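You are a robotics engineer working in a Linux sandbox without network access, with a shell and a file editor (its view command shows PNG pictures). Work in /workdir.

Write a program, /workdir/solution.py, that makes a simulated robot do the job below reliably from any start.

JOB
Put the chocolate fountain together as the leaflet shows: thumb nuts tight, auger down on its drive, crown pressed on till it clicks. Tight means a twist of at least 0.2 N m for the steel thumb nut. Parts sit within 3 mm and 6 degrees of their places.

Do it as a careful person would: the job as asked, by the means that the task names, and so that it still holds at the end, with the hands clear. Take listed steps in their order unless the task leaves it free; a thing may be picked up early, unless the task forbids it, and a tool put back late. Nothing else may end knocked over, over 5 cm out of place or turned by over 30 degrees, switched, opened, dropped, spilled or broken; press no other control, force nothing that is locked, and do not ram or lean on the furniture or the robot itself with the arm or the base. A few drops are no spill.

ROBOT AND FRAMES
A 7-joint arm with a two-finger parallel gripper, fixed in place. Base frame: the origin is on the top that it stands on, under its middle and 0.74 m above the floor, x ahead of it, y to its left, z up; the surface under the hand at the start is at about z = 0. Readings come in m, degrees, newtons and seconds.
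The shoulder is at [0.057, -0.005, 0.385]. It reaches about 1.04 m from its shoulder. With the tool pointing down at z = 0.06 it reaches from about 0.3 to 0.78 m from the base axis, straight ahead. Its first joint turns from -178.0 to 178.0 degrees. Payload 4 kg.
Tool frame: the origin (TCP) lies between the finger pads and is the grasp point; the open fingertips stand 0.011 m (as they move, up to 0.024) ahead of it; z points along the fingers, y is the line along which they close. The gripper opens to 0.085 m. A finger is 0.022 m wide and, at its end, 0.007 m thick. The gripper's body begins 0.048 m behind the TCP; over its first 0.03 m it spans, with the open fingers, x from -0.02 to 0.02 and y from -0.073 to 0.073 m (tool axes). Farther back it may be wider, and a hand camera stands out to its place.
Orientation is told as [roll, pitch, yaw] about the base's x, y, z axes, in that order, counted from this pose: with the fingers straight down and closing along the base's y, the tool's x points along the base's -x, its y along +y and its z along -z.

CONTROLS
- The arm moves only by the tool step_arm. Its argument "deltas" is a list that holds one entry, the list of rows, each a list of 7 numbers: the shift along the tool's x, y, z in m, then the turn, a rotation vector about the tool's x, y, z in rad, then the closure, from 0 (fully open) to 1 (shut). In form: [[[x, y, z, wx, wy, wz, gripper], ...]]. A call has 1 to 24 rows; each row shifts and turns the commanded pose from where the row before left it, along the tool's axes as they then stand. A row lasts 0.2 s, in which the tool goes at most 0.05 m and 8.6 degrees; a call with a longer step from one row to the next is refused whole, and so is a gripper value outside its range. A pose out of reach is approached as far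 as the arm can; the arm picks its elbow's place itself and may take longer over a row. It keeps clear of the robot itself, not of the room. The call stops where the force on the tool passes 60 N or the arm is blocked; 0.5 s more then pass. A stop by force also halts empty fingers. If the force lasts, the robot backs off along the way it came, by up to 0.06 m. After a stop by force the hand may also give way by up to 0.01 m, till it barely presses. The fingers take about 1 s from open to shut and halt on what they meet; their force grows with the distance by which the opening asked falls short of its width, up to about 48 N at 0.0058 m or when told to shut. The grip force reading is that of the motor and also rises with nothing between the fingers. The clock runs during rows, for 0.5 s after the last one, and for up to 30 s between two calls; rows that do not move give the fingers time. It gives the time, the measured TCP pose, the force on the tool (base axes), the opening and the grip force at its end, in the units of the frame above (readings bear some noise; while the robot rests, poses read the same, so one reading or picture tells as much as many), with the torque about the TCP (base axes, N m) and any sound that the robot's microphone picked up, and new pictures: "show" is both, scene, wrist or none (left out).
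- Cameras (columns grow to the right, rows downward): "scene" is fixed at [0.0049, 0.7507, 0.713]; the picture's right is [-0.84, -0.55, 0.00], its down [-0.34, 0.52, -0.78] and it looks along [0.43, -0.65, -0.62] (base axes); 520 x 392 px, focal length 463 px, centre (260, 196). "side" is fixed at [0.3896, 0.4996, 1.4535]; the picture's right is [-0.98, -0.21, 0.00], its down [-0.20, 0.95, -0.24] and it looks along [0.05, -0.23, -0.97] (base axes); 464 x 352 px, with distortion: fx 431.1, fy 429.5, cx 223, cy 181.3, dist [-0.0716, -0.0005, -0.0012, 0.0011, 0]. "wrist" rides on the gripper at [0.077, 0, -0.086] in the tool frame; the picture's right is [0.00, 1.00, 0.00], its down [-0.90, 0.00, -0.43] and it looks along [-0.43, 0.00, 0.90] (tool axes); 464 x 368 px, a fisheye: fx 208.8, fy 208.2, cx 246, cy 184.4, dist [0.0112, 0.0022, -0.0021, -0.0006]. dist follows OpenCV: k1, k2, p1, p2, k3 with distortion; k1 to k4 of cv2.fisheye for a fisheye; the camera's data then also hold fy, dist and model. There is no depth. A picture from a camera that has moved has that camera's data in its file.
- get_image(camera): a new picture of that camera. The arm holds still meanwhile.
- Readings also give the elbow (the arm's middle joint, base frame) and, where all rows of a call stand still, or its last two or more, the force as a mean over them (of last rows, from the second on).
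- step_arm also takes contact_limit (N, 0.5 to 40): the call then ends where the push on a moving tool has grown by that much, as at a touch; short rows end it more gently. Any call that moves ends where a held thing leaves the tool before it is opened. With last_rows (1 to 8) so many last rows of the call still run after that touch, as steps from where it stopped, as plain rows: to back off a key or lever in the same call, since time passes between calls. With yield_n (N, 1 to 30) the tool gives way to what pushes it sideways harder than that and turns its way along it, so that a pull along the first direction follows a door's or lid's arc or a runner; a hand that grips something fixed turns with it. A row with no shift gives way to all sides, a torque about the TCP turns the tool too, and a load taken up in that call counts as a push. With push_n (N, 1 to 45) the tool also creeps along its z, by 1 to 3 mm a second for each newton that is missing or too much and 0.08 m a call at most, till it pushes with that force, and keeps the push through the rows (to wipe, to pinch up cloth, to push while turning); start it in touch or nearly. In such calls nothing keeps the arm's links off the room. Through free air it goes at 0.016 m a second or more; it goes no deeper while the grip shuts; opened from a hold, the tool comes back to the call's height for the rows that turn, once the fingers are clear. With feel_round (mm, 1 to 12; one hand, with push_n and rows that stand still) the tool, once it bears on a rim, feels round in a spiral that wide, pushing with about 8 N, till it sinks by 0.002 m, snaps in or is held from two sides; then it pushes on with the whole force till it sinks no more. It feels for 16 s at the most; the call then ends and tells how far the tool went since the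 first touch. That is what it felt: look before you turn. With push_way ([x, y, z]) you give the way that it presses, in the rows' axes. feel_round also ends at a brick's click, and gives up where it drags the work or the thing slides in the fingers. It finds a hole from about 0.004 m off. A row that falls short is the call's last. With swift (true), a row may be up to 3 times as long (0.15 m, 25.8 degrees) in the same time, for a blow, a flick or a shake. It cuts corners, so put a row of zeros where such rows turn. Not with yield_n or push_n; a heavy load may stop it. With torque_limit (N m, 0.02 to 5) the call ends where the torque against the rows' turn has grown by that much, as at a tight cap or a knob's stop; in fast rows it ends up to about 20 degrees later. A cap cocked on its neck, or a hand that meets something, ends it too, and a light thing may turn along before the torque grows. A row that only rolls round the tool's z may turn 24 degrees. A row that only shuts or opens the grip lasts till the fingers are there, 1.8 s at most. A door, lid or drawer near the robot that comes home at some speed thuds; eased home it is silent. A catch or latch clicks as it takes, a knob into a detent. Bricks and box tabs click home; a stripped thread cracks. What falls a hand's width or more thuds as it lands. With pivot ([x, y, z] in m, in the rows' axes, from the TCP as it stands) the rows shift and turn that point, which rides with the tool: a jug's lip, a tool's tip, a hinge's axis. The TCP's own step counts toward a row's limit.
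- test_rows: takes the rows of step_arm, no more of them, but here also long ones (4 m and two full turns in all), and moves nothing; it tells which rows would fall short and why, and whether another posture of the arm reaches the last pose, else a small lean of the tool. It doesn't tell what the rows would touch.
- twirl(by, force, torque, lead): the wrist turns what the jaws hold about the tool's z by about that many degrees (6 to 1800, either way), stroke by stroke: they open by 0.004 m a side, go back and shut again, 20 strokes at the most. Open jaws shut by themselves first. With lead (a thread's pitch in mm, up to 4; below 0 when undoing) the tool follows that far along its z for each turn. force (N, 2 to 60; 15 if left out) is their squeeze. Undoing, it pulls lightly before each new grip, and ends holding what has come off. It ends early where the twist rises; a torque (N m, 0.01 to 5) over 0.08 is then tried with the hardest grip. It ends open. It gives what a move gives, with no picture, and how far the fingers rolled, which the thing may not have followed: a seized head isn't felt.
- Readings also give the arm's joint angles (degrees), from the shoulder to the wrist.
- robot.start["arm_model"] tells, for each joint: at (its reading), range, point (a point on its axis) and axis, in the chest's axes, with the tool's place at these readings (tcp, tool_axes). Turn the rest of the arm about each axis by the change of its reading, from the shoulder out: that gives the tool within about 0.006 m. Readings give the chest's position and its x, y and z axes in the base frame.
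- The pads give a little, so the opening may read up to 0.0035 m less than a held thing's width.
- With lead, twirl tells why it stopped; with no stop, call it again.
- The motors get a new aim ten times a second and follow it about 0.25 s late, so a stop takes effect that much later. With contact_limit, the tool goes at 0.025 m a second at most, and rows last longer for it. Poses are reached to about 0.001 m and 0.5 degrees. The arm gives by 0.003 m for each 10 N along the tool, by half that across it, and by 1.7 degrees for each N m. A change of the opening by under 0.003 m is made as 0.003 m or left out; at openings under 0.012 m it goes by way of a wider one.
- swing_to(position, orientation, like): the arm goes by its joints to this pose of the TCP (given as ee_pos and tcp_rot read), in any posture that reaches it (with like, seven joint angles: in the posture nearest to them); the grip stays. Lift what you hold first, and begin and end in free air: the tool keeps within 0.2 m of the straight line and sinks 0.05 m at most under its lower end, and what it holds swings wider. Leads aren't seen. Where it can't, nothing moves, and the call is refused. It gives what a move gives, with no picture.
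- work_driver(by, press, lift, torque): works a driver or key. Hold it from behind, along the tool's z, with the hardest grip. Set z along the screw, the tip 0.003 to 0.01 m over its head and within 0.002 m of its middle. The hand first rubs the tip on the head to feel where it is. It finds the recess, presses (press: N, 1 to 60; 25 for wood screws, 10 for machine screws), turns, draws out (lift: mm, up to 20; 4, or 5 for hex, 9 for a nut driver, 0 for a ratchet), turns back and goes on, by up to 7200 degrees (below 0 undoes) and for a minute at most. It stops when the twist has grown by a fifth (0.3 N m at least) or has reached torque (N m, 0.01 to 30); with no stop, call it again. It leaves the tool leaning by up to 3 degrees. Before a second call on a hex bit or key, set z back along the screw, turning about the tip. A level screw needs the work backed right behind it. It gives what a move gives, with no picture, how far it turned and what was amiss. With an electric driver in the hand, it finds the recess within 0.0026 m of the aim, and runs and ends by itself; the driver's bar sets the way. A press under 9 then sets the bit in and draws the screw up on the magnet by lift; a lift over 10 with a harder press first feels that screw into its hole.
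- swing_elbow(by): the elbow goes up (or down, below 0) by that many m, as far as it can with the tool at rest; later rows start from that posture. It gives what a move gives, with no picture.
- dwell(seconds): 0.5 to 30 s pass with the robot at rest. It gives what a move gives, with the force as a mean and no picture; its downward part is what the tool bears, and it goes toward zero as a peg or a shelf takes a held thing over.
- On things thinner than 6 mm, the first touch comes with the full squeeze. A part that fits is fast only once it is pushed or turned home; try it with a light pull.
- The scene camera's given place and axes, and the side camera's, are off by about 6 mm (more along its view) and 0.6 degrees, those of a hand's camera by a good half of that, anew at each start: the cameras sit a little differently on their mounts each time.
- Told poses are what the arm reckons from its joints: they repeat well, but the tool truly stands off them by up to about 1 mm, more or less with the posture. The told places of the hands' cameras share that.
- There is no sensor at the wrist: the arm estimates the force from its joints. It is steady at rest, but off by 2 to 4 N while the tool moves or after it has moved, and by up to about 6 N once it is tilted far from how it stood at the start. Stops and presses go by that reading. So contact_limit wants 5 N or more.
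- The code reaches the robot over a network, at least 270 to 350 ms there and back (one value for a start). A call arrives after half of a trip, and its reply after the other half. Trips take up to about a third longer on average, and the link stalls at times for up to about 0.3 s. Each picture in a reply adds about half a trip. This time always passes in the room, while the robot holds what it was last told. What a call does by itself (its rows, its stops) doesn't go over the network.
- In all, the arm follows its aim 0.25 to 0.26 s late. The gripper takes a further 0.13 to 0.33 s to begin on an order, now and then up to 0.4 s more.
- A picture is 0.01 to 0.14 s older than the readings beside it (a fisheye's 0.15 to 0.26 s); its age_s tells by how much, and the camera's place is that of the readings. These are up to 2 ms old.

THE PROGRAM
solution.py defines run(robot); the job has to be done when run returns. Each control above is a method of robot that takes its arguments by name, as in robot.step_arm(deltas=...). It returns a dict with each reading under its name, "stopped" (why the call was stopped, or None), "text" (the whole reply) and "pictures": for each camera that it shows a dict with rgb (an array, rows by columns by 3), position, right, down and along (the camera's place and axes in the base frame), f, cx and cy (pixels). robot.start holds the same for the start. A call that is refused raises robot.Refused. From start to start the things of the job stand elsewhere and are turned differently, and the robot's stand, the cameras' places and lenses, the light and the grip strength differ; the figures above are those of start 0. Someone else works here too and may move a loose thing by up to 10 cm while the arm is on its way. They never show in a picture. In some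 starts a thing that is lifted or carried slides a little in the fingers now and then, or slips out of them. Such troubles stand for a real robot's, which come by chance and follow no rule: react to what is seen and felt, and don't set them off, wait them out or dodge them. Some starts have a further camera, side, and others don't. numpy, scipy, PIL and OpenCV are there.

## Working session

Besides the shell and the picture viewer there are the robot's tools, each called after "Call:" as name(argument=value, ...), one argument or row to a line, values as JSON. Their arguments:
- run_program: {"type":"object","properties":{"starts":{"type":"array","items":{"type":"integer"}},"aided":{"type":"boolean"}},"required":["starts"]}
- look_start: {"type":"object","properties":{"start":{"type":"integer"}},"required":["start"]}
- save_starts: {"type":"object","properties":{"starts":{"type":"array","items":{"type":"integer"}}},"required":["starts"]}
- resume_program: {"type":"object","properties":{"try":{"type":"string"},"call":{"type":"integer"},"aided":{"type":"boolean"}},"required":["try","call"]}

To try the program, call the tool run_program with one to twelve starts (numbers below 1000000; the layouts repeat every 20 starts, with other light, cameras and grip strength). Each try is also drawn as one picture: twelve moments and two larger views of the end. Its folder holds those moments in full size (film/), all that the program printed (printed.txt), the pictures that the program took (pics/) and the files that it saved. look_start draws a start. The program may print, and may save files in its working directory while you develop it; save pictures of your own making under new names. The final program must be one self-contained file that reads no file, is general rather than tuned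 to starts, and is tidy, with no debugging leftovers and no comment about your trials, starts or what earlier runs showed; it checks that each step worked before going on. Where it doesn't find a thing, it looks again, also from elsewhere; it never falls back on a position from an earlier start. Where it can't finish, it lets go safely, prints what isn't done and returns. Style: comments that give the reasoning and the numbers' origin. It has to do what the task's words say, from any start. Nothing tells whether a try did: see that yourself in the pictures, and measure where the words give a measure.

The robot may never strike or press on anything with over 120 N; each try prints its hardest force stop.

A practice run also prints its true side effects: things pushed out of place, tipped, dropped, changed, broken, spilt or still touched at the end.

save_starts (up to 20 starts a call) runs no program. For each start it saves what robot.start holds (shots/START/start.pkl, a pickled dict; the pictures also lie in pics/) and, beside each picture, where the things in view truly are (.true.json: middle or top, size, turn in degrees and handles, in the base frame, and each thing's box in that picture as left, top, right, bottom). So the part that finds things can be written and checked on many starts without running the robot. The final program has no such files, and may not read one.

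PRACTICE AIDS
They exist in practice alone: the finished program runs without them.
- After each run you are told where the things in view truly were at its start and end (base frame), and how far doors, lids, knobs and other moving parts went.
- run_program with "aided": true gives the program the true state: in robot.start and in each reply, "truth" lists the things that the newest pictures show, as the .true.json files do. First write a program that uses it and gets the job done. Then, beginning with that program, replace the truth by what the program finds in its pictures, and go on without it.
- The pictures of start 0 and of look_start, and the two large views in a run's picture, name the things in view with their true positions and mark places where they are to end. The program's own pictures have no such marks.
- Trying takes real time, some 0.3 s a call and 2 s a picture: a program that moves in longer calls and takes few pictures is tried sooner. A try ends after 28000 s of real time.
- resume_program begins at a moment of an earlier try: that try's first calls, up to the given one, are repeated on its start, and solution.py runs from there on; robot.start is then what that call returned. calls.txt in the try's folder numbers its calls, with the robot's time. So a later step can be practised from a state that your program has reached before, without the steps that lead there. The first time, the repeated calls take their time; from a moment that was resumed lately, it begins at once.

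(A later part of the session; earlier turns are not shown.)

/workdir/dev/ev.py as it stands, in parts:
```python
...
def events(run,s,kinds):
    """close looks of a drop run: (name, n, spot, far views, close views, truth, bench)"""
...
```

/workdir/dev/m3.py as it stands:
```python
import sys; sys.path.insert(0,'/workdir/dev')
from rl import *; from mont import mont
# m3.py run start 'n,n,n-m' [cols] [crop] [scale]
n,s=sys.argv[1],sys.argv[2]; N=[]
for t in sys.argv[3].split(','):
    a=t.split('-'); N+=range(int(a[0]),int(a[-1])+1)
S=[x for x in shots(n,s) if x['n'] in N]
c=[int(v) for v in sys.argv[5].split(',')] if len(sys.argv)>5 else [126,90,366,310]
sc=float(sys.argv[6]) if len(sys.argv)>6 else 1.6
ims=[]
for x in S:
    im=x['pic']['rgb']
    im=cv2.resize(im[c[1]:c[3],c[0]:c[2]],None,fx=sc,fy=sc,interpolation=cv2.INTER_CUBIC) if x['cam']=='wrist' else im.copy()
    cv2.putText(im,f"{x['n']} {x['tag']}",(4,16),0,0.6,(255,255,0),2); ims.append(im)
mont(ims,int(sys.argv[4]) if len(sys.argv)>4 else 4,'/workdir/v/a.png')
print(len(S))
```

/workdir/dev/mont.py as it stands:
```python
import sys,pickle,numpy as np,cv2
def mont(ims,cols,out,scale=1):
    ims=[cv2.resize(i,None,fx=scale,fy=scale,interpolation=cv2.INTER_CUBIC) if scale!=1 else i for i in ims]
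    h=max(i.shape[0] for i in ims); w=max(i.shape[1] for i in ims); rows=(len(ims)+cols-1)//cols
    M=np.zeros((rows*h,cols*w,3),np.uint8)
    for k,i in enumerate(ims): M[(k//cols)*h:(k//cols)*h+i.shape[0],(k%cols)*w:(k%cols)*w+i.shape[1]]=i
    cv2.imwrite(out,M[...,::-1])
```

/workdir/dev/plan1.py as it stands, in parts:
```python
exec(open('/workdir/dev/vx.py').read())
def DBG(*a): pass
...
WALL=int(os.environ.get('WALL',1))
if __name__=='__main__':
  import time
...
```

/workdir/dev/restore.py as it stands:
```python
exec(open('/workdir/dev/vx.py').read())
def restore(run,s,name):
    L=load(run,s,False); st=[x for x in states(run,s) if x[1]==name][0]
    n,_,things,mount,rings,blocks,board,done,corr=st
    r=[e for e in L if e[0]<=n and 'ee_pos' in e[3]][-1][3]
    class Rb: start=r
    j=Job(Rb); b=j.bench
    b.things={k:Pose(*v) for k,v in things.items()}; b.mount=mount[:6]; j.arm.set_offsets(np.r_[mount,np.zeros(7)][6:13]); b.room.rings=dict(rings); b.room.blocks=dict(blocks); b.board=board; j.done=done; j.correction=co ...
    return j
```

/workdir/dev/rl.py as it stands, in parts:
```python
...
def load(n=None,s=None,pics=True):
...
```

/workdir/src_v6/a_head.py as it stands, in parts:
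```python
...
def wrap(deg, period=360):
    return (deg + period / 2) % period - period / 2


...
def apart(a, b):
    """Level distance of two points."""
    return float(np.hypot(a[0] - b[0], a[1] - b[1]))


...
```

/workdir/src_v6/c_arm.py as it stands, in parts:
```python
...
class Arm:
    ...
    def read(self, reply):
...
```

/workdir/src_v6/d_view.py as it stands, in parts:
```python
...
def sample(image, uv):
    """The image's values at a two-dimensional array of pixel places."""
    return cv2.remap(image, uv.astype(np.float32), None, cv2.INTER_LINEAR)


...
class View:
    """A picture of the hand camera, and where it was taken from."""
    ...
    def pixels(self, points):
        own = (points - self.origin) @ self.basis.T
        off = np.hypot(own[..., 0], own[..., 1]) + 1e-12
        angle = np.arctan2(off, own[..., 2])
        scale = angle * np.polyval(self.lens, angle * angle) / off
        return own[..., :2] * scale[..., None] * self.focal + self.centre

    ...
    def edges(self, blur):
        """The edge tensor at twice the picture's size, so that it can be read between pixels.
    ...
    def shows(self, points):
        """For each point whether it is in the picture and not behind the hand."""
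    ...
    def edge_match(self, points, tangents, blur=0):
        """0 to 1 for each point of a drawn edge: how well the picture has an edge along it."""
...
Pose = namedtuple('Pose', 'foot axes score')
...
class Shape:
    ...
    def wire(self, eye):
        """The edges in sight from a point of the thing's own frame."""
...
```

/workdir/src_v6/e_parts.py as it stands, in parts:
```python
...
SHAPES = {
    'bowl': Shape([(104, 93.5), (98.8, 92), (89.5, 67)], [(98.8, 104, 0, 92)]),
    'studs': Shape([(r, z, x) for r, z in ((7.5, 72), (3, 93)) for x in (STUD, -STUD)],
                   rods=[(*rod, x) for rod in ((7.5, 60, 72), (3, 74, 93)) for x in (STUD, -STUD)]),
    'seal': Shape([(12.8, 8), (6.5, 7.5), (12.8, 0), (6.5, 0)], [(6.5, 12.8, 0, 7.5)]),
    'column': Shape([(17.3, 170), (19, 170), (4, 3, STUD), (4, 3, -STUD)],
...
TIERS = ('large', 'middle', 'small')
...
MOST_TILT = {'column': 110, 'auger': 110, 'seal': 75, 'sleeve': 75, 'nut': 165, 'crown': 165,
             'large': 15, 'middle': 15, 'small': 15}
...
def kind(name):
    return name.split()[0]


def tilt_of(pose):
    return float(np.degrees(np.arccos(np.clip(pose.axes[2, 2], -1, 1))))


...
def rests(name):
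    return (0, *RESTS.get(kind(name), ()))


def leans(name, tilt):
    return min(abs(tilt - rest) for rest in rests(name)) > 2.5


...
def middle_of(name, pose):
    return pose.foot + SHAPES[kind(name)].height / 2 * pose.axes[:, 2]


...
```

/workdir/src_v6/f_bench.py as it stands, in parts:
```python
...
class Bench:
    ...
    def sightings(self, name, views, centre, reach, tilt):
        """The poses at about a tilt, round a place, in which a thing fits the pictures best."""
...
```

View /workdir/runs/035_start141/film.png

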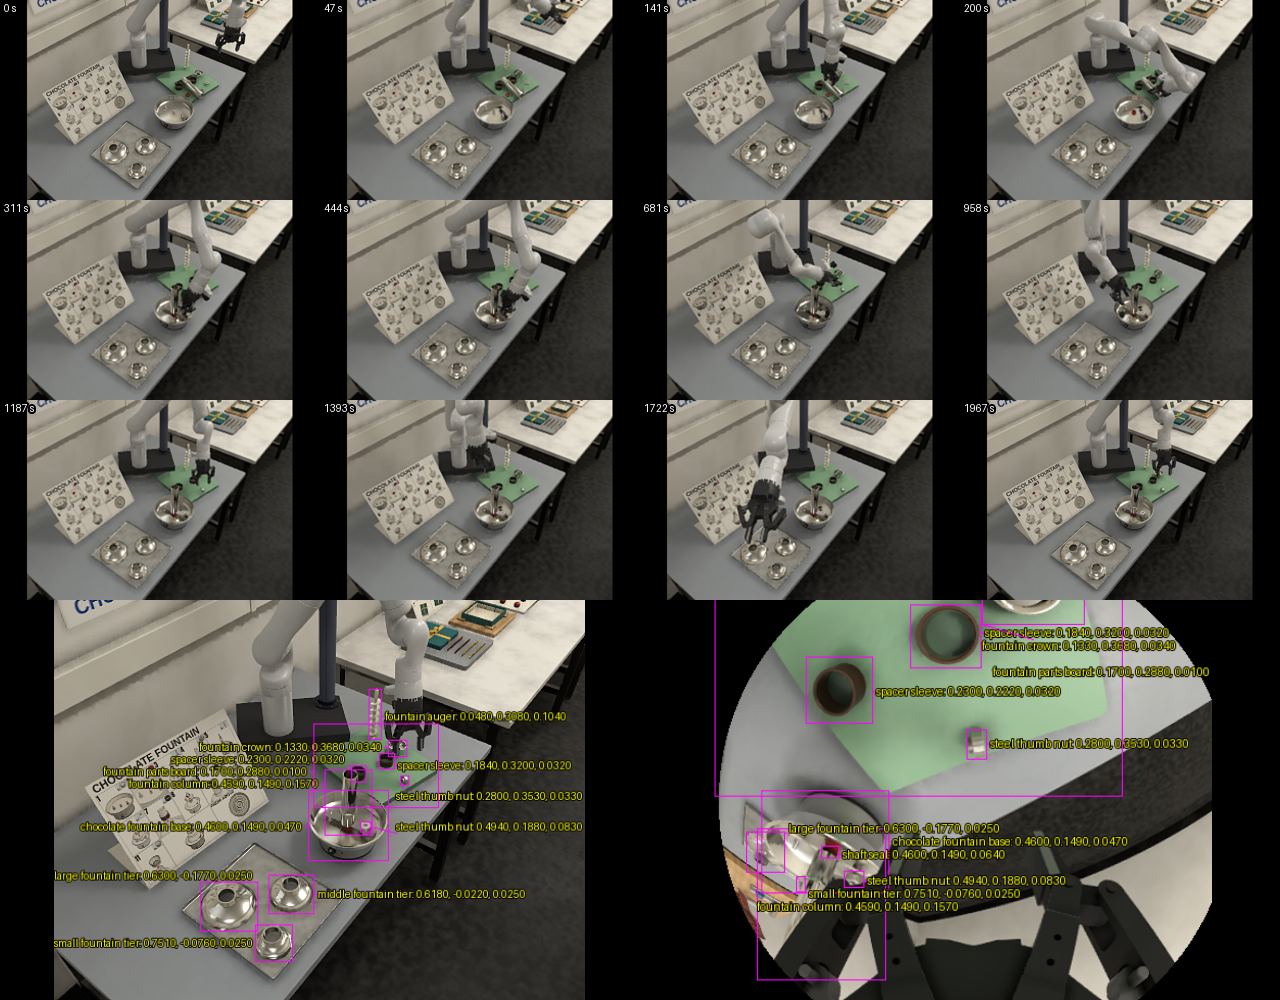

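```bash
cd /workdir && cat dev/vx.py dev/rl.py dev/ev.py | head -120; ls runs | tail -40; grep -h " close " runs/03[34]_*/dbg.txt | wc -l; grep -H " close " runs/034_*/dbg.txt | cut -c6-170 | head -70
```

```text
import sys,glob,pickle,json,os; sys.path.insert(0,'/workdir/dev')
for f in sorted(glob.glob('/workdir/src/*.py')): exec(compile(open(f).read(),f,'exec'))
from rl import shots,load
from mont import mont
NAMES={'shaft seal':'seal','fountain column':'column','fountain auger':'auger','large fountain tier':'large','middle fountain tier':'middle','small fountain tier':'small','spacer sleeve':'sleeve','fountain crown':'crown','steel thumb nut':'nut','chocolate fountain base':'bowl','fountain leaflet':'leaflet','fountain tray':'tray','fountain parts board':'board'}
def pose_of(r): return np.array(r['ee_pos']),Rotation.from_euler('xyz',r['tcp_rot'],degrees=True).as_matrix()@FINGERS_DOWN
def view_of(s,mount=np.zeros(6),offsets=np.zeros(7)):
    class Rb: start=dict(s['r'],stopped=None)
    if len(mount)>6: mount,offsets=mount[:6],mount[6:]
    a=Arm(Rb,None); a.set_offsets(offsets); v=View(s['pic'],a,mount); v.tag=s['tag']; v.n=s['n']; v.r=s['r']
    v.truth=[dict(t,k=NAMES[t['name']],foot=at(t['centre'],t['foot_top_z'][0])) for t in (s['o'].get('truth') or []) if t['name'] in NAMES]
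    return v
def wrist(n,s): return [x for x in shots(n,s) if x['cam']=='wrist']
def crop(v,pt,half,scale,wires=(),text=''):
    c=v.pixels(np.array(pt)); M=np.array([[scale,0,half*scale-scale*c[0]],[0,scale,half*scale-scale*c[1]]])
    im=cv2.warpAffine(np.clip(v.rgb,0,255).astype(np.uint8),M,(int(2*half*scale),)*2,flags=cv2.INTER_CUBIC)
    for P,col in wires:
        for u in v.pixels(P)@M[:,:2].T+M[:,2]: cv2.circle(im,(int(round(u[0]*16)),int(round(u[1]*16))),14,col,-1,cv2.LINE_AA,4)
    cv2.putText(im,text,(3,14),0,0.45,(255,255,0),1); return im
def drawn(v,wire,body,P):
    W=P.foot+wire[:,:3]@P.axes.T
    return W[v.shows(W)&unhidden(wire,body,(v.origin-P.foot)@P.axes)]
def drawn(v,shape,P):
    W=P.foot+shape.wire((v.origin-P.foot)@P.axes)[:,:3]@P.axes.T
    return W[v.shows(W)]
MOUNTS=pickle.load(open('/workdir/dev/mounts2.pkl','rb'))
def fm(a): return '['+' '.join('%5.1f'%x for x in np.ravel(a))+']'
def states(n,s):
    out=[]
    with open(sorted(glob.glob('/workdir/runs/%03d_start%d'%(n,s)))[0]+'/state.pkl','rb') as f:
        while True:
            try: out.append(pickle.load(f))
            except EOFError: return out
def DBG(*a): pass
import pickle,glob,cv2,numpy as np,os
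def rundir(n=None,s=None):
    if n is None: return sorted(glob.glob('/workdir/runs/*'))[-1]
    return sorted(glob.glob('/workdir/runs/%03d_start%s'%(int(n),'*' if s is None else s)))[0]
def load(n=None,s=None,pics=True):
    out=[]
    with open(rundir(n,s)+'/log.pkl','rb') as f:
        while True:
            try: e=pickle.load(f)
            except EOFError: break
            if pics:
                for p in e[3]['pictures'].values(): p['rgb']=cv2.imdecode(p.pop('png'),1)
            out.append(e)
    return out
def shots(n=None,s=None):
    out=[];last=None
    for e in load(n,s):
        if 'ee_pos' in e[3]: last=e[3]
        for c,p in e[3]['pictures'].items(): out.append(dict(n=e[0],tag=e[4],pic=p,o=e[3],cam=c,r=last))
    return out
exec(open('/workdir/dev/restore.py').read())
import re,time
def events(run,s,kinds):
    """close looks of a drop run: (name, n, spot, far views, close views, truth, bench)"""
    d=sorted(glob.glob('/workdir/runs/%03d_start%d'%(run,s)))[0]; W=wrist(run,s); S=states(run,s); far=None
    for l in open(d+'/dbg.txt'):
        m=re.match(r'(\d+) far ',l)
        if m: far=int(m[1])
        m=re.match(r'(\d+) close (\w+(?: \d)?) (True|False) spot \[([^]]*)\]',l)
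        if not m or kind(m[2]) not in kinds: continue
        n,name,spot=int(m[1]),m[2],np.array(m[4].split(),float)/1000
        w=[x for x in W if x['n']<=n][-2:]
        if w[-1]['n']!=n or w[0]['n']<=far: continue
        st=[x for x in S if x[0]<=n][-1]
        class Rb: start=w[-1]['r']
        j=Job(Rb); b=j.bench; b.things={k:Pose(*v) for k,v in st[2].items()}; b.mount=st[3][:6]; j.arm.set_offsets(np.r_[st[3],np.zeros(7)][6:13]); b.room.rings=dict(st[4]); b.room.blocks=dict(st[5]); b.board=st[6]; b.first={k:Pose(*v) for k,v in S[0][2].items()}; b.forget(name)
        T=[t for x in w for t in x['o'].get('truth') or [] if NAMES.get(t['name'])==kind(name)]
        t=min(T,key=lambda t:np.linalg.norm(t['centre']-spot)) if T else None
        yield name,n,spot,[view_of(x,st[3]) for x in W if x['n']<=far][-2:],[view_of(x,st[3]) for x in w],t,j
032_start127
032_start128
032_start130
032_start131
032_start132
032_start133
032_start137
032_start138
033_start200
033_start203
033_start206
033_start209
033_start212
033_start214
033_start216
033_start219
034_start200
034_start221
034_start222
034_start224
034_start227
034_start228
034_start230
034_start231
034_start233
034_start235
034_start238
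034_start239
035_start140
035_start141
035_start142
035_start144
035_start147
035_start148
035_start150
035_start151
035_start153
035_start155
035_start157
035_start158
525
034_start200/dbg.txt:24 close nut 2 True spot [316.7 361.3 30.6] tilt 0 s 0.55 truth [317.0 356.0 28.0] tilt 0 z [0.02, 0.035] err [-1.1 4.2 -0.5] cpu 12
034_start200/dbg.txt:61 close seal True spot [367.9 205.6 24.0] tilt 2 s 0.58 truth [367.0 204.0 24.0] tilt 0 z [0.02, 0.028] err [1.3 1.6 -1.0] cpu 6
034_start200/dbg.txt:151 close nut 1 True spot [345.8 285.3 27.5] tilt 10 s 0.28 truth [345.0 284.0 28.0] tilt 0 z [0.02, 0.035] err [1.4 4.1 -19.4] cpu 14
034_start200/dbg.txt:174 close nut 1 True spot [337.9 278.6 27.5] tilt 0 s 0.44 truth [337.0 277.0 28.0] tilt 0 z [0.02, 0.035] err [0.0 2.1 -0.5] cpu 12
034_start200/dbg.txt:291 close nut 2 True spot [334.8 399.4 27.5] tilt 180 s 0.37 truth [335.0 398.0 28.0] tilt 180 z [0.02, 0.035] err [-0.5 1.5 -0.5] cpu 12
034_start200/dbg.txt:316 close nut 2 True spot [307.3 367.1 30.6] tilt 90 s 0.33 truth [308.0 363.0 33.0] tilt 90 z [0.015, 0.05] err [0.1 1.8 -0.1] cpu 13
034_start200/dbg.txt:325 close nut 2 True spot [307.3 365.1 30.6] tilt 90 s 0.37 truth [308.0 363.0 33.0] tilt 90 z [0.015, 0.05] err [-0.2 2.3 -1.1] cpu 13
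034_start200/dbg.txt:330 close nut 2 False spot [573.3 533.1 10.6]  truth [308.0 363.0 33.0] tilt 90 z [0.015, 0.05] err [265.3 170.1 -22.4] cpu 14
034_start200/dbg.txt:358 close nut 2 True spot [314.9 363.1 27.5] tilt 0 s 0.47 truth [315.0 361.0 28.0] tilt 0 z [0.02, 0.035] err [0.1 2.1 -0.5] cpu 13
034_start200/dbg.txt:367 close nut 2 True spot [313.7 363.3 27.5] tilt 44 s 0.28 truth [315.0 361.0 28.0] tilt 0 z [0.02, 0.035] err [1.5 1.5 -15.7] cpu 14
034_start200/dbg.txt:371 close nut 2 False spot [411.2 551.0 10.6]  truth [315.0 361.0 28.0] tilt 0 z [0.02, 0.035] err [96.2 190.0 -17.4] cpu 11
034_start200/dbg.txt:515 close auger False spot [99.8 174.6 13.8]  truth [-423.0 572.0 -725.0] tilt 90 z [-0.744, -0.707] err [522.8 -397.4 738.8] cpu 17
034_start200/dbg.txt:524 close auger True spot [88.1 211.6 13.8] tilt 90 s 0.27 truth [-423.0 572.0 -725.0] tilt 90 z [-0.744, -0.707] err [494.8 -318.6 738.6] cpu 1
034_start200/dbg.txt:544 close auger False spot [119.6 153.1 33.8]  truth [-423.0 572.0 -725.0] tilt 90 z [-0.744, -0.707] err [542.6 -418.9 758.8] cpu 14
034_start200/dbg.txt:548 close auger False spot [-73.1 150.6 100.0]  truth [-423.0 572.0 -725.0] tilt 90 z [-0.744, -0.707] err [349.9 -421.4 825.0] cpu 13
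034_start200/dbg.txt:554 close auger False spot [101.5 177.3 13.9]  truth [-423.0 572.0 -725.0] tilt 90 z [-0.744, -0.707] err [524.5 -394.7 738.9] cpu 13
034_start200/dbg.txt:562 close auger True spot [202.7 120.6 33.8] tilt 90 s 0.32 truth [-423.0 572.0 -725.0] tilt 90 z [-0.744, -0.707] err [635.1 -482.8 738.2] cpu 
034_start200/dbg.txt:581 close auger True spot [192.7 85.3 13.8] tilt 90 s 0.33 truth [-423.0 572.0 -725.0] tilt 90 z [-0.744, -0.707] err [608.0 -491.2 739.0] cpu 1
034_start200/dbg.txt:602 close auger True spot [228.0 95.5 14.0] tilt 90 s 0.30 truth [-423.0 572.0 -725.0] tilt 90 z [-0.744, -0.707] err [691.1 -462.2 738.8] cpu 1
034_start221/dbg.txt:24 close column True spot [261.4 291.7 41.7] tilt 92 s 0.43 truth [258.0 295.0 42.0] tilt 92 z [0.016, 0.067] err [1.2 -0.2 -0.3] cpu 21
034_start221/dbg.txt:123 close nut 1 True spot [479.7 194.8 70.6] tilt 90 s 0.28 truth [391.0 208.0 10.0] tilt 27 z [-0.004, 0.025] err [79.0 -11.7 63.1] cpu 12
034_start221/dbg.txt:133 close nut 1 True spot [483.7 18.8 10.6] tilt 67 s 0.27 truth [391.0 208.0 10.0] tilt 27 z [-0.004, 0.025] err [77.7 -188.5 2.7] cpu 14
034_start221/dbg.txt:138 close nut 1 False spot [715.7 184.8 10.6]  truth [391.0 208.0 10.0] tilt 27 z [-0.004, 0.025] err [324.7 -23.2 0.6] cpu 14
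034_start221/dbg.txt:147 close nut 1 True spot [384.3 145.4 67.5] tilt 111 s 0.28 truth [391.0 208.0 10.0] tilt 27 z [-0.004, 0.025] err [-10.9 -64.2 45.9] cpu 10
034_start221/dbg.txt:157 close nut 1 True spot [494.5 187.5 67.5] tilt 18 s 0.28 truth [391.0 208.0 10.0] tilt 27 z [-0.004, 0.025] err [124.3 -40.1 58.6] cpu 12
034_start221/dbg.txt:173 close nut 1 True spot [514.9 49.5 10.6] tilt 77 s 0.25 truth [391.0 208.0 10.0] tilt 27 z [-0.004, 0.025] err [103.6 -165.1 3.9] cpu 7
034_start221/dbg.txt:182 close nut 1 True spot [504.9 255.5 10.6] tilt 55 s 0.25 truth [391.0 208.0 10.0] tilt 27 z [-0.004, 0.025] err [132.8 63.6 0.2] cpu 7
034_start221/dbg.txt:191 close nut 1 True spot [566.9 91.5 10.6] tilt 32 s 0.24 truth [391.0 208.0 10.0] tilt 27 z [-0.004, 0.025] err [189.9 -130.4 -2.5] cpu 9
034_start221/dbg.txt:201 close nut 1 True spot [494.7 188.6 67.5] tilt 90 s 0.29 truth [391.0 208.0 10.0] tilt 27 z [-0.004, 0.025] err [113.9 -26.0 63.8] cpu 12
034_start221/dbg.txt:211 close nut 1 False spot [794.9 139.5 10.6]  truth [391.0 208.0 10.0] tilt 27 z [-0.004, 0.025] err [403.9 -68.5 0.6] cpu 15
034_start221/dbg.txt:218 close nut 1 True spot [428.9 119.5 70.6] tilt 32 s 0.28 truth [391.0 208.0 10.0] tilt 27 z [-0.004, 0.025] err [54.7 -87.0 40.5] cpu 10
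034_start221/dbg.txt:223 close nut 1 True spot [344.9 231.5 10.6] tilt 71 s 0.28 truth [391.0 208.0 10.0] tilt 27 z [-0.004, 0.025] err [-50.7 19.2 3.4] cpu 12
034_start221/dbg.txt:233 close nut 1 True spot [494.5 187.9 67.5] tilt 18 s 0.27 truth [391.0 208.0 10.0] tilt 27 z [-0.004, 0.025] err [123.6 -38.8 59.0] cpu 12
034_start221/dbg.txt:250 close nut 1 False spot [406.2 34.8 10.6]  truth [391.0 208.0 10.0] tilt 27 z [-0.004, 0.025] err [15.2 -173.2 0.6] cpu 10
034_start221/dbg.txt:254 close nut 1 False spot [512.2 46.8 10.6]  truth [391.0 208.0 10.0] tilt 27 z [-0.004, 0.025] err [121.2 -161.2 0.6] cpu 7
034_start221/dbg.txt:261 close nut 1 True spot [560.2 94.8 10.6] tilt 90 s 0.24 truth [391.0 208.0 10.0] tilt 27 z [-0.004, 0.025] err [177.9 -100.5 3.4] cpu 7
034_start221/dbg.txt:271 close nut 1 True spot [494.6 188.5 67.5] tilt 90 s 0.28 truth [391.0 208.0 10.0] tilt 27 z [-0.004, 0.025] err [79.3 0.7 63.6] cpu 13
034_start221/dbg.txt:285 close nut 1 True spot [374.2 72.8 10.6] tilt 73 s 0.29 truth [391.0 208.0 10.0] tilt 27 z [-0.004, 0.025] err [-29.5 -116.0 2.8] cpu 8
034_start221/dbg.txt:291 close nut 1 True spot [428.2 120.8 70.6] tilt 45 s 0.28 truth [391.0 208.0 10.0] tilt 27 z [-0.004, 0.025] err [21.6 -99.6 35.6] cpu 11
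034_start221/dbg.txt:299 close nut 1 False spot [796.2 140.8 10.6]  truth [391.0 208.0 10.0] tilt 27 z [-0.004, 0.025] err [405.2 -67.2 0.6] cpu 15
034_start221/dbg.txt:309 close nut 1 True spot [495.1 188.6 67.5] tilt 18 s 0.28 truth [391.0 208.0 10.0] tilt 27 z [-0.004, 0.025] err [124.5 -35.4 58.1] cpu 13
034_start221/dbg.txt:334 close nut 1 True spot [493.1 171.6 70.6] tilt 90 s 0.32 truth [391.0 208.0 10.0] tilt 27 z [-0.004, 0.025] err [99.8 -47.1 64.2] cpu 8
034_start221/dbg.txt:342 close nut 1 True spot [424.7 108.6 67.5] tilt 44 s 0.28 truth [391.0 208.0 10.0] tilt 27 z [-0.004, 0.025] err [21.1 -93.5 40.0] cpu 15
034_start221/dbg.txt:354 close nut 1 True spot [581.1 191.6 10.6] tilt 81 s 0.25 truth [391.0 208.0 10.0] tilt 27 z [-0.004, 0.025] err [206.6 0.4 4.6] cpu 9
034_start221/dbg.txt:364 close nut 1 True spot [507.1 157.6 70.6] tilt 34 s 0.35 truth [391.0 208.0 10.0] tilt 27 z [-0.004, 0.025] err [123.5 -47.2 59.5] cpu 8
034_start221/dbg.txt:369 close nut 1 True spot [251.1 -202.4 10.6] tilt 129 s 0.24 truth [391.0 208.0 10.0] tilt 27 z [-0.004, 0.025] err [-144.9 -392.8 4.4] cpu 7
034_start221/dbg.txt:376 close nut 1 True spot [424.8 108.1 67.5] tilt 44 s 0.29 truth [391.0 208.0 10.0] tilt 27 z [-0.004, 0.025] err [20.8 -98.6 40.1] cpu 15
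034_start221/dbg.txt:406 close nut 1 True spot [448.4 28.5 10.6] tilt 90 s 0.26 truth [391.0 208.0 10.0] tilt 27 z [-0.004, 0.025] err [42.7 -158.7 3.4] cpu 10
034_start221/dbg.txt:413 close nut 1 True spot [422.4 102.5 70.6] tilt 46 s 0.31 truth [391.0 208.0 10.0] tilt 27 z [-0.004, 0.025] err [14.4 -95.6 44.7] cpu 14
034_start221/dbg.txt:422 close nut 1 True spot [508.4 260.5 10.6] tilt 55 s 0.42 truth [391.0 208.0 10.0] tilt 27 z [-0.004, 0.025] err [126.8 70.4 0.2] cpu 9
034_start221/dbg.txt:433 close nut 1 False spot [782.4 138.5 10.6]  truth [391.0 208.0 10.0] tilt 27 z [-0.004, 0.025] err [391.4 -69.5 0.6] cpu 15
034_start221/dbg.txt:441 close nut 1 True spot [430.4 122.5 70.6] tilt 45 s 0.28 truth [391.0 208.0 10.0] tilt 27 z [-0.004, 0.025] err [18.2 -97.9 38.0] cpu 14
034_start221/dbg.txt:450 close nut 1 True spot [422.9 106.8 67.5] tilt 49 s 0.29 truth [391.0 208.0 10.0] tilt 27 z [-0.004, 0.025] err [20.5 -118.0 43.8] cpu 15
034_start221/dbg.txt:471 close nut 1 False spot [403.4 34.0 10.6]  truth [391.0 208.0 10.0] tilt 27 z [-0.004, 0.025] err [12.4 -174.0 0.6] cpu 12
034_start221/dbg.txt:478 close nut 1 True spot [419.4 108.0 70.6] tilt 43 s 0.28 truth [391.0 208.0 10.0] tilt 27 z [-0.004, 0.025] err [21.8 -89.2 39.7] cpu 14
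034_start221/dbg.txt:485 close nut 1 False spot [383.4 42.0 10.6]  truth [391.0 208.0 10.0] tilt 27 z [-0.004, 0.025] err [-7.6 -166.0 0.6] cpu 11
034_start221/dbg.txt:519 close nut 1 True spot [436.4 108.4 70.6] tilt 90 s 0.33 truth [391.0 208.0 10.0] tilt 27 z [-0.004, 0.025] err [46.6 -118.7 63.4] cpu 15
034_start221/dbg.txt:530 close nut 1 True spot [580.4 152.4 10.6] tilt 81 s 0.26 truth [391.0 208.0 10.0] tilt 27 z [-0.004, 0.025] err [186.6 -44.6 2.8] cpu 8
034_start221/dbg.txt:539 close nut 1 True spot [424.6 107.2 67.5] tilt 43 s 0.29 truth [391.0 208.0 10.0] tilt 27 z [-0.004, 0.025] err [17.3 -91.3 42.9] cpu 15
034_start221/dbg.txt:546 close nut 1 True spot [387.8 140.3 67.5] tilt 132 s 0.28 truth [391.0 208.0 10.0] tilt 27 z [-0.004, 0.025] err [-5.3 -85.2 45.8] cpu 13
034_start222/dbg.txt:108 close nut 1 True spot [183.7 461.9 27.5] tilt 0 s 0.54 truth [184.0 461.0 28.0] tilt 0 z [0.02, 0.035] err [-0.3 0.6 -0.5] cpu 15
034_start222/dbg.txt:421 close large True spot [658.4 -187.7 25.0] tilt 0 s 0.39 truth [659.0 -189.0 25.0] tilt 0 z [0.004, 0.046] err [-0.8 1.6 0.0] cpu 6
034_start222/dbg.txt:526 close small True spot [729.5 -42.8 25.0] tilt 0 s 0.37 truth [730.0 -43.0 25.0] tilt 0 z [0.004, 0.046] err [-1.2 0.7 0.0] cpu 5
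034_start222/dbg.txt:577 close crown False spot [45.0 356.3 42.8]  truth [313.0 1582.0 -726.0] tilt 180 z [-0.74, -0.712] err [-268.0 -1225.7 768.8] cpu 42
034_start222/dbg.txt:603 close crown False spot [40.3 343.2 42.8]  truth [313.0 1582.0 -726.0] tilt 180 z [-0.74, -0.712] err [-272.7 -1238.8 768.8] cpu 43
034_start222/dbg.txt:610 close crown True spot [502.3 9.2 22.8] tilt 54 s 0.33 truth [313.0 1582.0 -726.0] tilt 180 z [-0.74, -0.712] err [207.6 -1598.0 752.6] cpu 4
034_start222/dbg.txt:617 close crown False spot [143.9 184.4 34.0]  truth [313.0 1582.0 -726.0] tilt 180 z [-0.74, -0.712] err [-169.1 -1397.6 760.0] cpu 23
034_start222/dbg.txt:622 close crown True spot [227.6 532.3 14.0] tilt 125 s 0.40 truth [313.0 1582.0 -726.0] tilt 180 z [-0.74, -0.712] err [-58.2 -1023.2 754.5] cp
034_start222/dbg.txt:643 close crown False spot [39.8 357.8 42.8]  truth [313.0 1582.0 -726.0] tilt 180 z [-0.74, -0.712] err [-273.2 -1224.2 768.8] cpu 41
034_start222/dbg.txt:648 close crown True spot [49.8 687.8 22.8] tilt 30 s 0.29 truth [313.0 1582.0 -726.0] tilt 180 z [-0.74, -0.712] err [-291.2 -865.8 752.4] cpu 
```

```bash
cd /workdir && mkdir -p dev/cand && cat > dev/t18.py <<'EOF'
# candidates of every close look in the drop runs -> dev/cand/*.pkl
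exec(open('/workdir/dev/ev.py').read())
def cands(b,name,views,spot):
    shape=SHAPES[kind(name)]
    step=5 if name in TIERS else 10 if shape.long else 15
    tilts=[t for t in range(0,MOST_TILT[kind(name)]+1,step) if leans(name,t)]
    reach=0.04 if shape.long else min(shape.radius+0.005,0.03)
    return [tuple(p) for t in (*rests(name),*tilts) for p in b.sightings(name,views,spot,reach,t)]
for a in sys.argv[1:]:
    run,s=map(int,a.split('_')); out=[]; seen=[]
    for name,n,spot,far,close,t,j in events(run,s,('nut','seal','sleeve','crown')):
        near=t is not None and apart(t['centre'],spot)<0.03 and t['centre'][2]>-0.1
        if not near and (sum(apart(spot,x)<0.02 for x in seen)>=1 or len(seen)>=14): continue
        if not near: seen.append(spot)
        out.append(dict(run=run,s=s,name=name,n=n,spot=spot,t=t,near=near,c=cands(j.bench,name,close,spot),views=[(v.rgb.astype(np.uint8),v.origin,v.basis,v.focal,v.centre,v.lens,v.hand) for v in close]))
    pickle.dump(out,open('/workdir/dev/cand/%s.pkl'%a,'wb')); print(a,len(out),sum(e['near'] for e in out),flush=True)
EOF
export OMP_NUM_THREADS=1 OPENBLAS_NUM_THREADS=1
(nohup python3 dev/t18.py 33_200 33_203 33_206 33_209 34_200 34_221 34_222 34_224 34_227 34_228 > dev/cand/a.log 2>&1 &) ; (nohup python3 dev/t18.py 33_212 33_214 33_216 33_219 34_230 34_231 34_233 34_235 34_238 34_239 > dev/cand/b.log 2>&1 &) ; sleep 500; cat dev/cand/*.log; for f in runs/03[34]_*/dbg.txt; do echo $f $(grep -c " close \(nut\|seal\|sleeve\|crown\)" $f); done
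```

```text
33_200 13 7
33_203 10 5
33_212 0 0
33_214 17 10
33_216 10 9
runs/033_start200/dbg.txt 19
runs/033_start203/dbg.txt 15
runs/033_start206/dbg.txt 10
runs/033_start209/dbg.txt 14
runs/033_start212/dbg.txt 4
runs/033_start214/dbg.txt 21
runs/033_start216/dbg.txt 12
runs/033_start219/dbg.txt 18
runs/034_start200/dbg.txt 11
runs/034_start221/dbg.txt 40
runs/034_start222/dbg.txt 21
runs/034_start224/dbg.txt 9
runs/034_start227/dbg.txt 0
runs/034_start228/dbg.txt 0
runs/034_start230/dbg.txt 1
runs/034_start231/dbg.txt 2
runs/034_start233/dbg.txt 0
runs/034_start235/dbg.txt 0
runs/034_start238/dbg.txt 18
runs/034_start239/dbg.txt 8
```

```bash
cd /workdir && python3 dev/m3.py 35 141 '279-281,305-308,314-317,329-332,365-368,501-504,550-554' 6 156,60,336,240 1.2
```

```text
11
```

View /workdir/v/a.png

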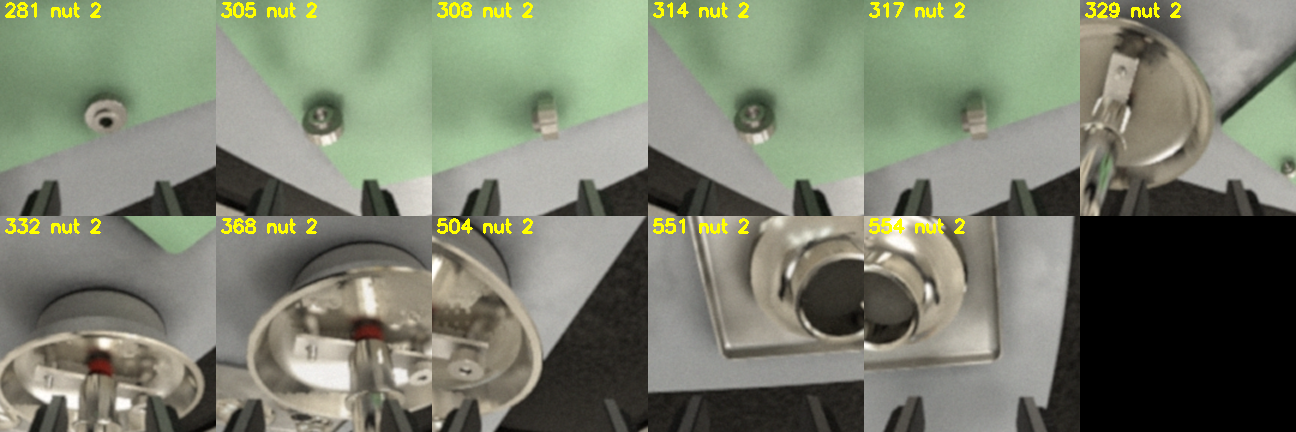

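```bash
cd /workdir && cat > dev/t19.py <<'EOF'
exec(open('/workdir/dev/vx.py').read())
def mkview(t):
    v=View.__new__(View); v.rgb=t[0].astype(np.float32); v.origin,v.basis,v.focal,v.centre,v.lens,v.hand=t[1:]; v.tensors={}; return v
def dataset():
    for f in sorted(glob.glob('/workdir/dev/cand/*.pkl')):
        for e in pickle.load(open(f,'rb')):
            e['views']=[mkview(t) for t in e['views']]; e['c']=sorted((Pose(*p) for p in e['c']),key=lambda p:-p.score); yield e
def right(e,p):
    t=e['t']
    if not e['near']: return False
    tl=tilt_of(p); tt=t['tilt']
    if kind(e['name']) in('seal','sleeve'): tl,tt=min(tl,180-tl),min(tt,180-tt)
    return np.linalg.norm(middle_of(e['name'],p)-t['centre'])<0.0065 and abs(tl-tt)<16
def feats(name,views,p):
    shape=SHAPES[kind(name)]; per=[]; sect=[]; clut=[]; chance=[]
    mid=middle_of(name,p)
    for v in views:
        w=shape.wire((v.origin-p.foot)@p.axes); P=p.foot+w[:,:3]@p.axes.T; T=w[:,3:]@p.axes.T; ok=v.shows(P)
        if ok.sum()<10: per.append(0); sect.append(0); clut.append(0); chance.append(0); continue
        P,T=P[ok],T[ok]; m=v.edge_match(P[None],T[None])[0]; per.append(m.mean())
        d=v.pixels(P+1e-4*T)-v.pixels(P); a=(np.degrees(np.arctan2(d[:,1],d[:,0]))%180)
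        s=[m[np.abs(wrap(a-c,180))<30].mean() for c in range(0,180,15) if (np.abs(wrap(a-c,180))<30).sum()>5]
        sect.append(min(s))
        # the same drawing shifted all round
        R=np.hypot(shape.radius,shape.height/2)
        sh=np.array([r*R*(np.cos(b)*v.basis[0]+np.sin(b)*v.basis[1]) for r in (1.0,1.5,2.0) for b in np.arange(12)*np.pi/6])
        mm=v.edge_match(P[None]+sh[:,None],np.broadcast_to(T,(len(sh),*T.shape)),0).mean(1); chance.append(mm.mean())
        ring=mid+np.array([r*R*(np.cos(b)*v.basis[0]+np.sin(b)*v.basis[1]) for r in np.arange(1.15,1.9,0.05) for b in np.arange(60)*np.pi/30])
        ring=ring[v.shows(ring)]
        t=sample(v.edges(0),2*v.pixels(ring)[None]+0.5)[0] if len(ring) else np.zeros((1,3)); clut.append((t[:,0]+t[:,2]).mean())
    return dict(s=p.score,pmin=min(per),sect=np.mean(sect),smin=min(sect),clut=np.mean(clut),chance=np.mean(chance))
if __name__=='__main__':
  rows=[]
  for e in dataset():
    if not e['c']: continue
    if e['near']:
        good=[p for p in e['c'] if right(e,p)]; bad=[p for p in e['c'] if not right(e,p)]
        for lab,ps in (('T',good[:1]),('w',bad[:1])):
            for p in ps: rows.append((kind(e['name']),lab,e['run'],e['s'],e['n'],int(tilt_of(p)),e['t']['tilt'],feats(e['name'],e['views'],p)))
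        if not good: rows.append((kind(e['name']),'miss',e['run'],e['s'],e['n'],-1,e['t']['tilt'],dict(z=e['t']['centre'][2])))
    else:
        p=e['c'][0]; rows.append((kind(e['name']),'F',e['run'],e['s'],e['n'],int(tilt_of(p)),-1,feats(e['name'],e['views'],p)))
  for r in sorted(rows,key=lambda r:(r[0],r[1])):
    if r[0] in sys.argv[1:] and r[1]!='w' and (r[1]!='F' or r[7]['s']>0.22): print(*r[:7],' '.join('%s %.2f'%kv for kv in r[7].items()))
EOF
sleep 570; cat dev/cand/*.log
```

```text
33_200 13 7
33_203 10 5
33_206 9 7
33_209 12 8
Traceback (most recent call last):
  File "/workdir/dev/t18.py", line 11, in <module>
    for name,n,spot,far,close,t,j in events(run,s,('nut','seal','sleeve','crown')):
                                     ~~~~~~^^^^^^^^^^^^^^^^^^^^^^^^^^^^^^^^^^^^^^^
  File "<string>", line 14, in events
IndexError: list index out of range
33_212 0 0
33_214 17 10
33_216 10 9
33_219 13 4
34_230 1 1
34_231 2 2
34_233 0 0
34_235 0 0
34_238 16 7
34_239 8 6
```

```bash
cd /workdir && sleep 420; cat dev/cand/*.log; pgrep -f t18.py
```

```text
33_200 13 7
33_203 10 5
33_206 9 7
33_209 12 8
Traceback (most recent call last):
  File "/workdir/dev/t18.py", line 11, in <module>
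    for name,n,spot,far,close,t,j in events(run,s,('nut','seal','sleeve','crown')):
                                     ~~~~~~^^^^^^^^^^^^^^^^^^^^^^^^^^^^^^^^^^^^^^^
  File "<string>", line 14, in events
IndexError: list index out of range
33_212 0 0
33_214 17 10
33_216 10 9
33_219 13 4
34_230 1 1
34_231 2 2
34_233 0 0
34_235 0 0
34_238 16 7
34_239 8 6
```

```bash
cd /workdir && ls dev/cand; pgrep -af t18.py; sed -i 's/if w\[-1\]\[.n.\]!=n or/if len(w)<2 or far is None or not [x for x in S if x[0]<=n] or w[-1]["n"]!=n or/' dev/ev.py && grep -n "len(w)" dev/ev.py
export OMP_NUM_THREADS=1 OPENBLAS_NUM_THREADS=1
(nohup python3 dev/t18.py 34_200 34_222 > dev/cand/a.log 2>&1 &) ; (nohup python3 dev/t18.py 34_221 34_224 > dev/cand/b.log 2>&1 &) ; sleep 480; cat dev/cand/*.log
```

```text
33_200.pkl
33_203.pkl
33_206.pkl
33_209.pkl
33_212.pkl
33_214.pkl
33_216.pkl
33_219.pkl
34_230.pkl
34_231.pkl
34_233.pkl
34_235.pkl
34_238.pkl
34_239.pkl
a.log
b.log
13:        if len(w)<2 or far is None or not [x for x in S if x[0]<=n] or w[-1]["n"]!=n or w[0]['n']<=far: continue
34_200 10 8
34_221 14 0
34_224 8 4
```

```bash
cd /workdir && cat dev/cand/*.log; python3 dev/t19.py nut
```

```text
34_200 10 8
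34_221 14 0
34_224 8 4
nut F 33 203 217 122 -1 s 0.37 pmin 0.23 sect 0.02 smin 0.02 clut 0.20 chance 0.04
nut F 33 206 159 79 -1 s 0.33 pmin 0.08 sect 0.01 smin -0.03 clut 0.27 chance 0.07
nut F 33 206 177 34 -1 s 0.36 pmin 0.21 sect 0.15 smin -0.06 clut 0.19 chance 0.05
nut F 33 214 544 110 -1 s 0.25 pmin 0.11 sect -0.04 smin -0.05 clut 0.23 chance 0.07
nut F 33 216 458 90 -1 s 0.37 pmin 0.17 sect -0.06 smin -0.06 clut 0.25 chance 0.08
nut F 33 219 162 90 -1 s 0.29 pmin 0.07 sect -0.05 smin -0.08 clut 0.23 chance 0.11
nut F 33 219 183 60 -1 s 0.26 pmin 0.15 sect -0.01 smin -0.02 clut 0.22 chance 0.04
nut F 33 219 446 89 -1 s 0.24 pmin 0.24 sect 0.13 smin 0.11 clut 0.24 chance 0.03
nut F 34 221 123 89 -1 s 0.28 pmin 0.10 sect 0.00 smin -0.05 clut 0.25 chance 0.07
nut F 34 221 133 66 -1 s 0.27 pmin 0.04 sect 0.03 smin -0.00 clut 0.20 chance 0.03
nut F 34 221 147 110 -1 s 0.28 pmin 0.14 sect -0.05 smin -0.08 clut 0.28 chance 0.10
nut F 34 221 173 77 -1 s 0.25 pmin 0.03 sect -0.04 smin -0.06 clut 0.21 chance 0.05
nut F 34 221 182 54 -1 s 0.25 pmin 0.08 sect 0.01 smin -0.02 clut 0.19 chance 0.03
nut F 34 221 191 31 -1 s 0.24 pmin 0.09 sect -0.01 smin -0.05 clut 0.22 chance 0.05
nut F 34 221 211 90 -1 s 0.24 pmin 0.07 sect 0.01 smin 0.00 clut 0.22 chance 0.05
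nut F 34 221 218 31 -1 s 0.28 pmin 0.08 sect 0.03 smin 0.00 clut 0.28 chance 0.06
nut F 34 221 223 71 -1 s 0.28 pmin 0.06 sect -0.07 smin -0.09 clut 0.19 chance 0.05
nut F 34 221 285 73 -1 s 0.29 pmin 0.30 sect -0.10 smin -0.10 clut 0.26 chance 0.11
nut F 34 221 334 89 -1 s 0.32 pmin 0.13 sect 0.06 smin 0.06 clut 0.28 chance 0.06
nut F 34 221 354 81 -1 s 0.25 pmin 0.07 sect -0.03 smin -0.03 clut 0.17 chance 0.04
nut F 34 224 161 180 -1 s 0.49 pmin 0.48 sect 0.32 smin 0.30 clut 0.23 chance 0.02
nut F 34 224 230 119 -1 s 0.28 pmin 0.07 sect -0.00 smin -0.03 clut 0.20 chance 0.04
nut F 34 238 262 47 -1 s 0.30 pmin 0.05 sect -0.03 smin -0.06 clut 0.29 chance 0.07
nut F 34 238 271 82 -1 s 0.24 pmin 0.05 sect -0.04 smin -0.07 clut 0.21 chance 0.07
nut F 34 238 400 75 -1 s 0.22 pmin 0.04 sect -0.01 smin -0.04 clut 0.21 chance 0.04
nut F 34 239 176 90 -1 s 0.28 pmin 0.09 sect 0.00 smin -0.04 clut 0.24 chance 0.05
nut T 33 200 224 3 0 s 0.43 pmin 0.44 sect 0.40 smin 0.30 clut 0.19 chance 0.02
nut T 33 206 762 0 0 s 0.59 pmin 0.55 sect 0.47 smin 0.46 clut 0.21 chance 0.03
nut T 33 209 173 0 0 s 0.50 pmin 0.43 sect 0.26 smin 0.11 clut 0.25 chance 0.04
nut T 33 209 454 0 0 s 0.50 pmin 0.39 sect 0.39 smin 0.31 clut 0.25 chance 0.03
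nut T 33 209 478 0 0 s 0.59 pmin 0.57 sect 0.47 smin 0.47 clut 0.17 chance 0.01
nut T 33 214 221 89 90 s 0.30 pmin 0.21 sect 0.12 smin 0.01 clut 0.23 chance 0.03
nut T 33 214 249 0 0 s 0.63 pmin 0.62 sect 0.48 smin 0.43 clut 0.23 chance 0.02
nut T 33 216 167 89 90 s 0.29 pmin 0.24 sect 0.12 smin 0.01 clut 0.20 chance 0.02
nut T 33 216 191 0 0 s 0.56 pmin 0.52 sect 0.39 smin 0.30 clut 0.21 chance 0.02
nut T 34 200 151 0 0 s 0.38 pmin 0.18 sect 0.26 smin 0.07 clut 0.25 chance 0.02
nut T 34 200 174 0 0 s 0.44 pmin 0.41 sect 0.31 smin 0.25 clut 0.23 chance 0.02
nut T 34 200 291 180 180 s 0.37 pmin 0.30 sect 0.26 smin 0.22 clut 0.23 chance 0.03
nut T 34 200 316 90 90 s 0.33 pmin 0.28 sect 0.25 smin 0.17 clut 0.22 chance 0.03
nut T 34 200 325 90 90 s 0.37 pmin 0.37 sect 0.29 smin 0.28 clut 0.21 chance 0.03
nut T 34 200 358 0 0 s 0.47 pmin 0.44 sect 0.33 smin 0.24 clut 0.23 chance 0.02
nut T 34 200 367 0 0 s 0.40 pmin 0.36 sect 0.28 smin 0.26 clut 0.23 chance 0.02
nut T 34 224 184 89 90 s 0.35 pmin 0.33 sect 0.20 smin 0.19 clut 0.21 chance 0.02
nut T 34 224 194 89 90 s 0.34 pmin 0.33 sect 0.17 smin 0.15 clut 0.21 chance 0.02
nut T 34 224 226 0 0 s 0.56 pmin 0.53 sect 0.45 smin 0.39 clut 0.21 chance 0.02
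nut T 34 224 239 0 0 s 0.56 pmin 0.52 sect 0.41 smin 0.35 clut 0.21 chance 0.02
nut T 34 231 223 0 0 s 0.61 pmin 0.61 sect 0.41 smin 0.38 clut 0.19 chance 0.01
nut T 34 238 207 42 45 s 0.21 pmin 0.08 sect 0.11 smin -0.06 clut 0.31 chance 0.06
nut T 34 238 230 33 45 s 0.21 pmin 0.09 sect 0.07 smin -0.04 clut 0.30 chance 0.06
nut T 34 238 278 35 45 s 0.18 pmin 0.02 sect 0.13 smin -0.03 clut 0.26 chance 0.05
nut T 34 238 301 41 45 s 0.21 pmin 0.09 sect 0.12 smin -0.05 clut 0.30 chance 0.05
nut T 34 238 391 45 45 s 0.18 pmin 0.01 sect 0.16 smin -0.02 clut 0.26 chance 0.05
nut T 34 238 410 43 45 s 0.23 pmin 0.10 sect 0.16 smin -0.05 clut 0.29 chance 0.05
nut T 34 239 133 180 180 s 0.45 pmin 0.42 sect 0.41 smin 0.36 clut 0.23 chance 0.01
nut T 34 239 160 89 90 s 0.37 pmin 0.33 sect 0.28 smin 0.25 clut 0.19 chance 0.02
nut T 34 239 168 90 90 s 0.35 pmin 0.33 sect 0.23 smin 0.20 clut 0.20 chance 0.02
nut T 34 239 203 0 0 s 0.50 pmin 0.44 sect 0.37 smin 0.30 clut 0.22 chance 0.02
nut miss 33 216 139 -1 180 z 0.03
nut miss 34 238 339 -1 45 z 0.07
```

```bash
cd /workdir && python3 dev/t19.py seal sleeve crown | cut -c1-90 | awk '{print $1,$2,$3,$4,$5,$6,$7,$9,$11,$13}' | column -c 200; cat > dev/t20.py <<'EOF'
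src=open('/workdir/dev/t19.py').read().split("if __name__")[0]; exec(src)
import collections
res=collections.Counter()
for e in dataset():
    if not e['near'] or not e['c']: continue
    C=e['c'][:25]; F=[feats(e['name'],e['views'],p) for p in C]; k=[0.87 if leans(e['name'],tilt_of(p)) else 1 for p in C]
    if not any(right(e,p) for p in C): res[kind(e['name']),'none']+=1; continue
    out=[]
    for w in (0,0.35,0.5,0.7):
        i=int(np.argmax([(1-w)*f['s']+w*f['sect']*kk for f,kk in zip(F,k)])); ok=right(e,C[i]); res[kind(e['name']),w,ok]+=1; out.append((ok,int(tilt_of(C[i]))))
    if not all(o[0] for o in out): print(e['run'],e['s'],e['n'],e['name'],e['t']['tilt'],out)
for k in sorted(res,key=str): print(k,res[k])
EOF
python3 dev/t20.py
```

```text
33 214 158 sleeve 1 0 [(np.False_, 46), (True, 0), (True, 0), (True, 0)]
33 214 221 nut 1 90 [(True, 89), (True, 89), (np.False_, 31), (np.False_, 31)]
33 216 167 nut 1 90 [(True, 89), (True, 89), (True, 89), (np.False_, 26)]
34 238 207 nut 2 45 [(np.False_, 89), (False, 89), (True, 42), (True, 42)]
34 238 230 nut 2 45 [(np.False_, 90), (np.False_, 90), (False, 89), (True, 33)]
34 238 278 nut 2 45 [(np.False_, 90), (np.False_, 90), (True, 59), (True, 59)]
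34 238 301 nut 2 45 [(np.False_, 89), (False, 90), (np.False_, 20), (np.False_, 20)]
34 238 391 nut 2 45 [(np.False_, 89), (np.False_, 72), (True, 45), (True, 45)]
34 238 410 nut 2 45 [(False, 90), (np.False_, 90), (np.False_, 90), (True, 43)]
('crown', 0, True) 18
('crown', 0.35, True) 18
('crown', 0.5, True) 18
('crown', 0.7, True) 18
('nut', 'none') 2
('nut', 0, True) 26
('nut', 0, np.False_) 6
('nut', 0.35, False) 6
('nut', 0.35, True) 26
('nut', 0.5, True) 28
('nut', 0.5, np.False_) 4
('nut', 0.7, True) 29
('nut', 0.7, np.False_) 3
('seal', 0, True) 9
('seal', 0.35, True) 9
('seal', 0.5, True) 9
('seal', 0.7, True) 9
('sleeve', 0, True) 17
('sleeve', 0, np.False_) 1
('sleeve', 0.35, True) 18
('sleeve', 0.5, True) 18
('sleeve', 0.7, True) 18bash: column: command not found
```

```bash
cd /workdir && python3 dev/t19.py seal sleeve crown | awk '{k=$1" "$2; a[k]=a[k] sprintf(" %s:%s/%s",$6,$9,$13)} END{for(k in a) print k, a[k]}' | sort
```

```text
crown F  89:0.24/0.05 140:0.29/0.03 32:0.53/0.01 123:0.30/-0.01 111:0.24/0.00 34:0.26/0.03 112:0.30/-0.01 0:0.40/0.36 45:0.25/-0.02 53:0.32/-0.01 47:0.25/-0.01 125:0.39/-0.01 29:0.29/0.03 150:0.38/0.00 23:0.38/-0.03 53:0.26/0.21 77:0.34/-0.03 101:0.29/-0.04 114:0.23/-0.03 107:0.28/-0.02
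crown T  0:0.27/0.19 45:0.32/0.23 0:0.40/0.31 0:0.38/0.30 0:0.42/0.34 76:0.26/0.21 0:0.39/0.34 40:0.34/0.31 0:0.43/0.35 180:0.33/0.27 77:0.31/0.16 0:0.45/0.41 41:0.33/0.26 0:0.38/0.32 0:0.35/0.28 0:0.46/0.38 0:0.45/0.41 0:0.49/0.44
seal F  90:0.26/0.12
seal T  11:0.50/0.51 3:0.57/0.59 0:0.66/0.62 0:0.72/0.66 0:0.70/0.66 0:0.65/0.55 1:0.58/0.56 0:0.74/0.70 0:0.74/0.70
sleeve F  90:0.31/0.07 58:0.25/0.07 86:0.30/0.12 89:0.58/0.09 89:0.30/0.16 33:0.36/0.34 0:0.53/0.50
sleeve T  90:0.47/0.40 89:0.33/0.23 0:0.42/0.33 0:0.50/0.46 0:0.51/0.42 0:0.52/0.45 0:0.57/0.50 0:0.54/0.44 0:0.32/0.26 0:0.33/0.25 0:0.57/0.51 0:0.54/0.47 12:0.46/0.47 0:0.51/0.45 89:0.45/0.31 89:0.45/0.33 89:0.45/0.30 0:0.53/0.48
```

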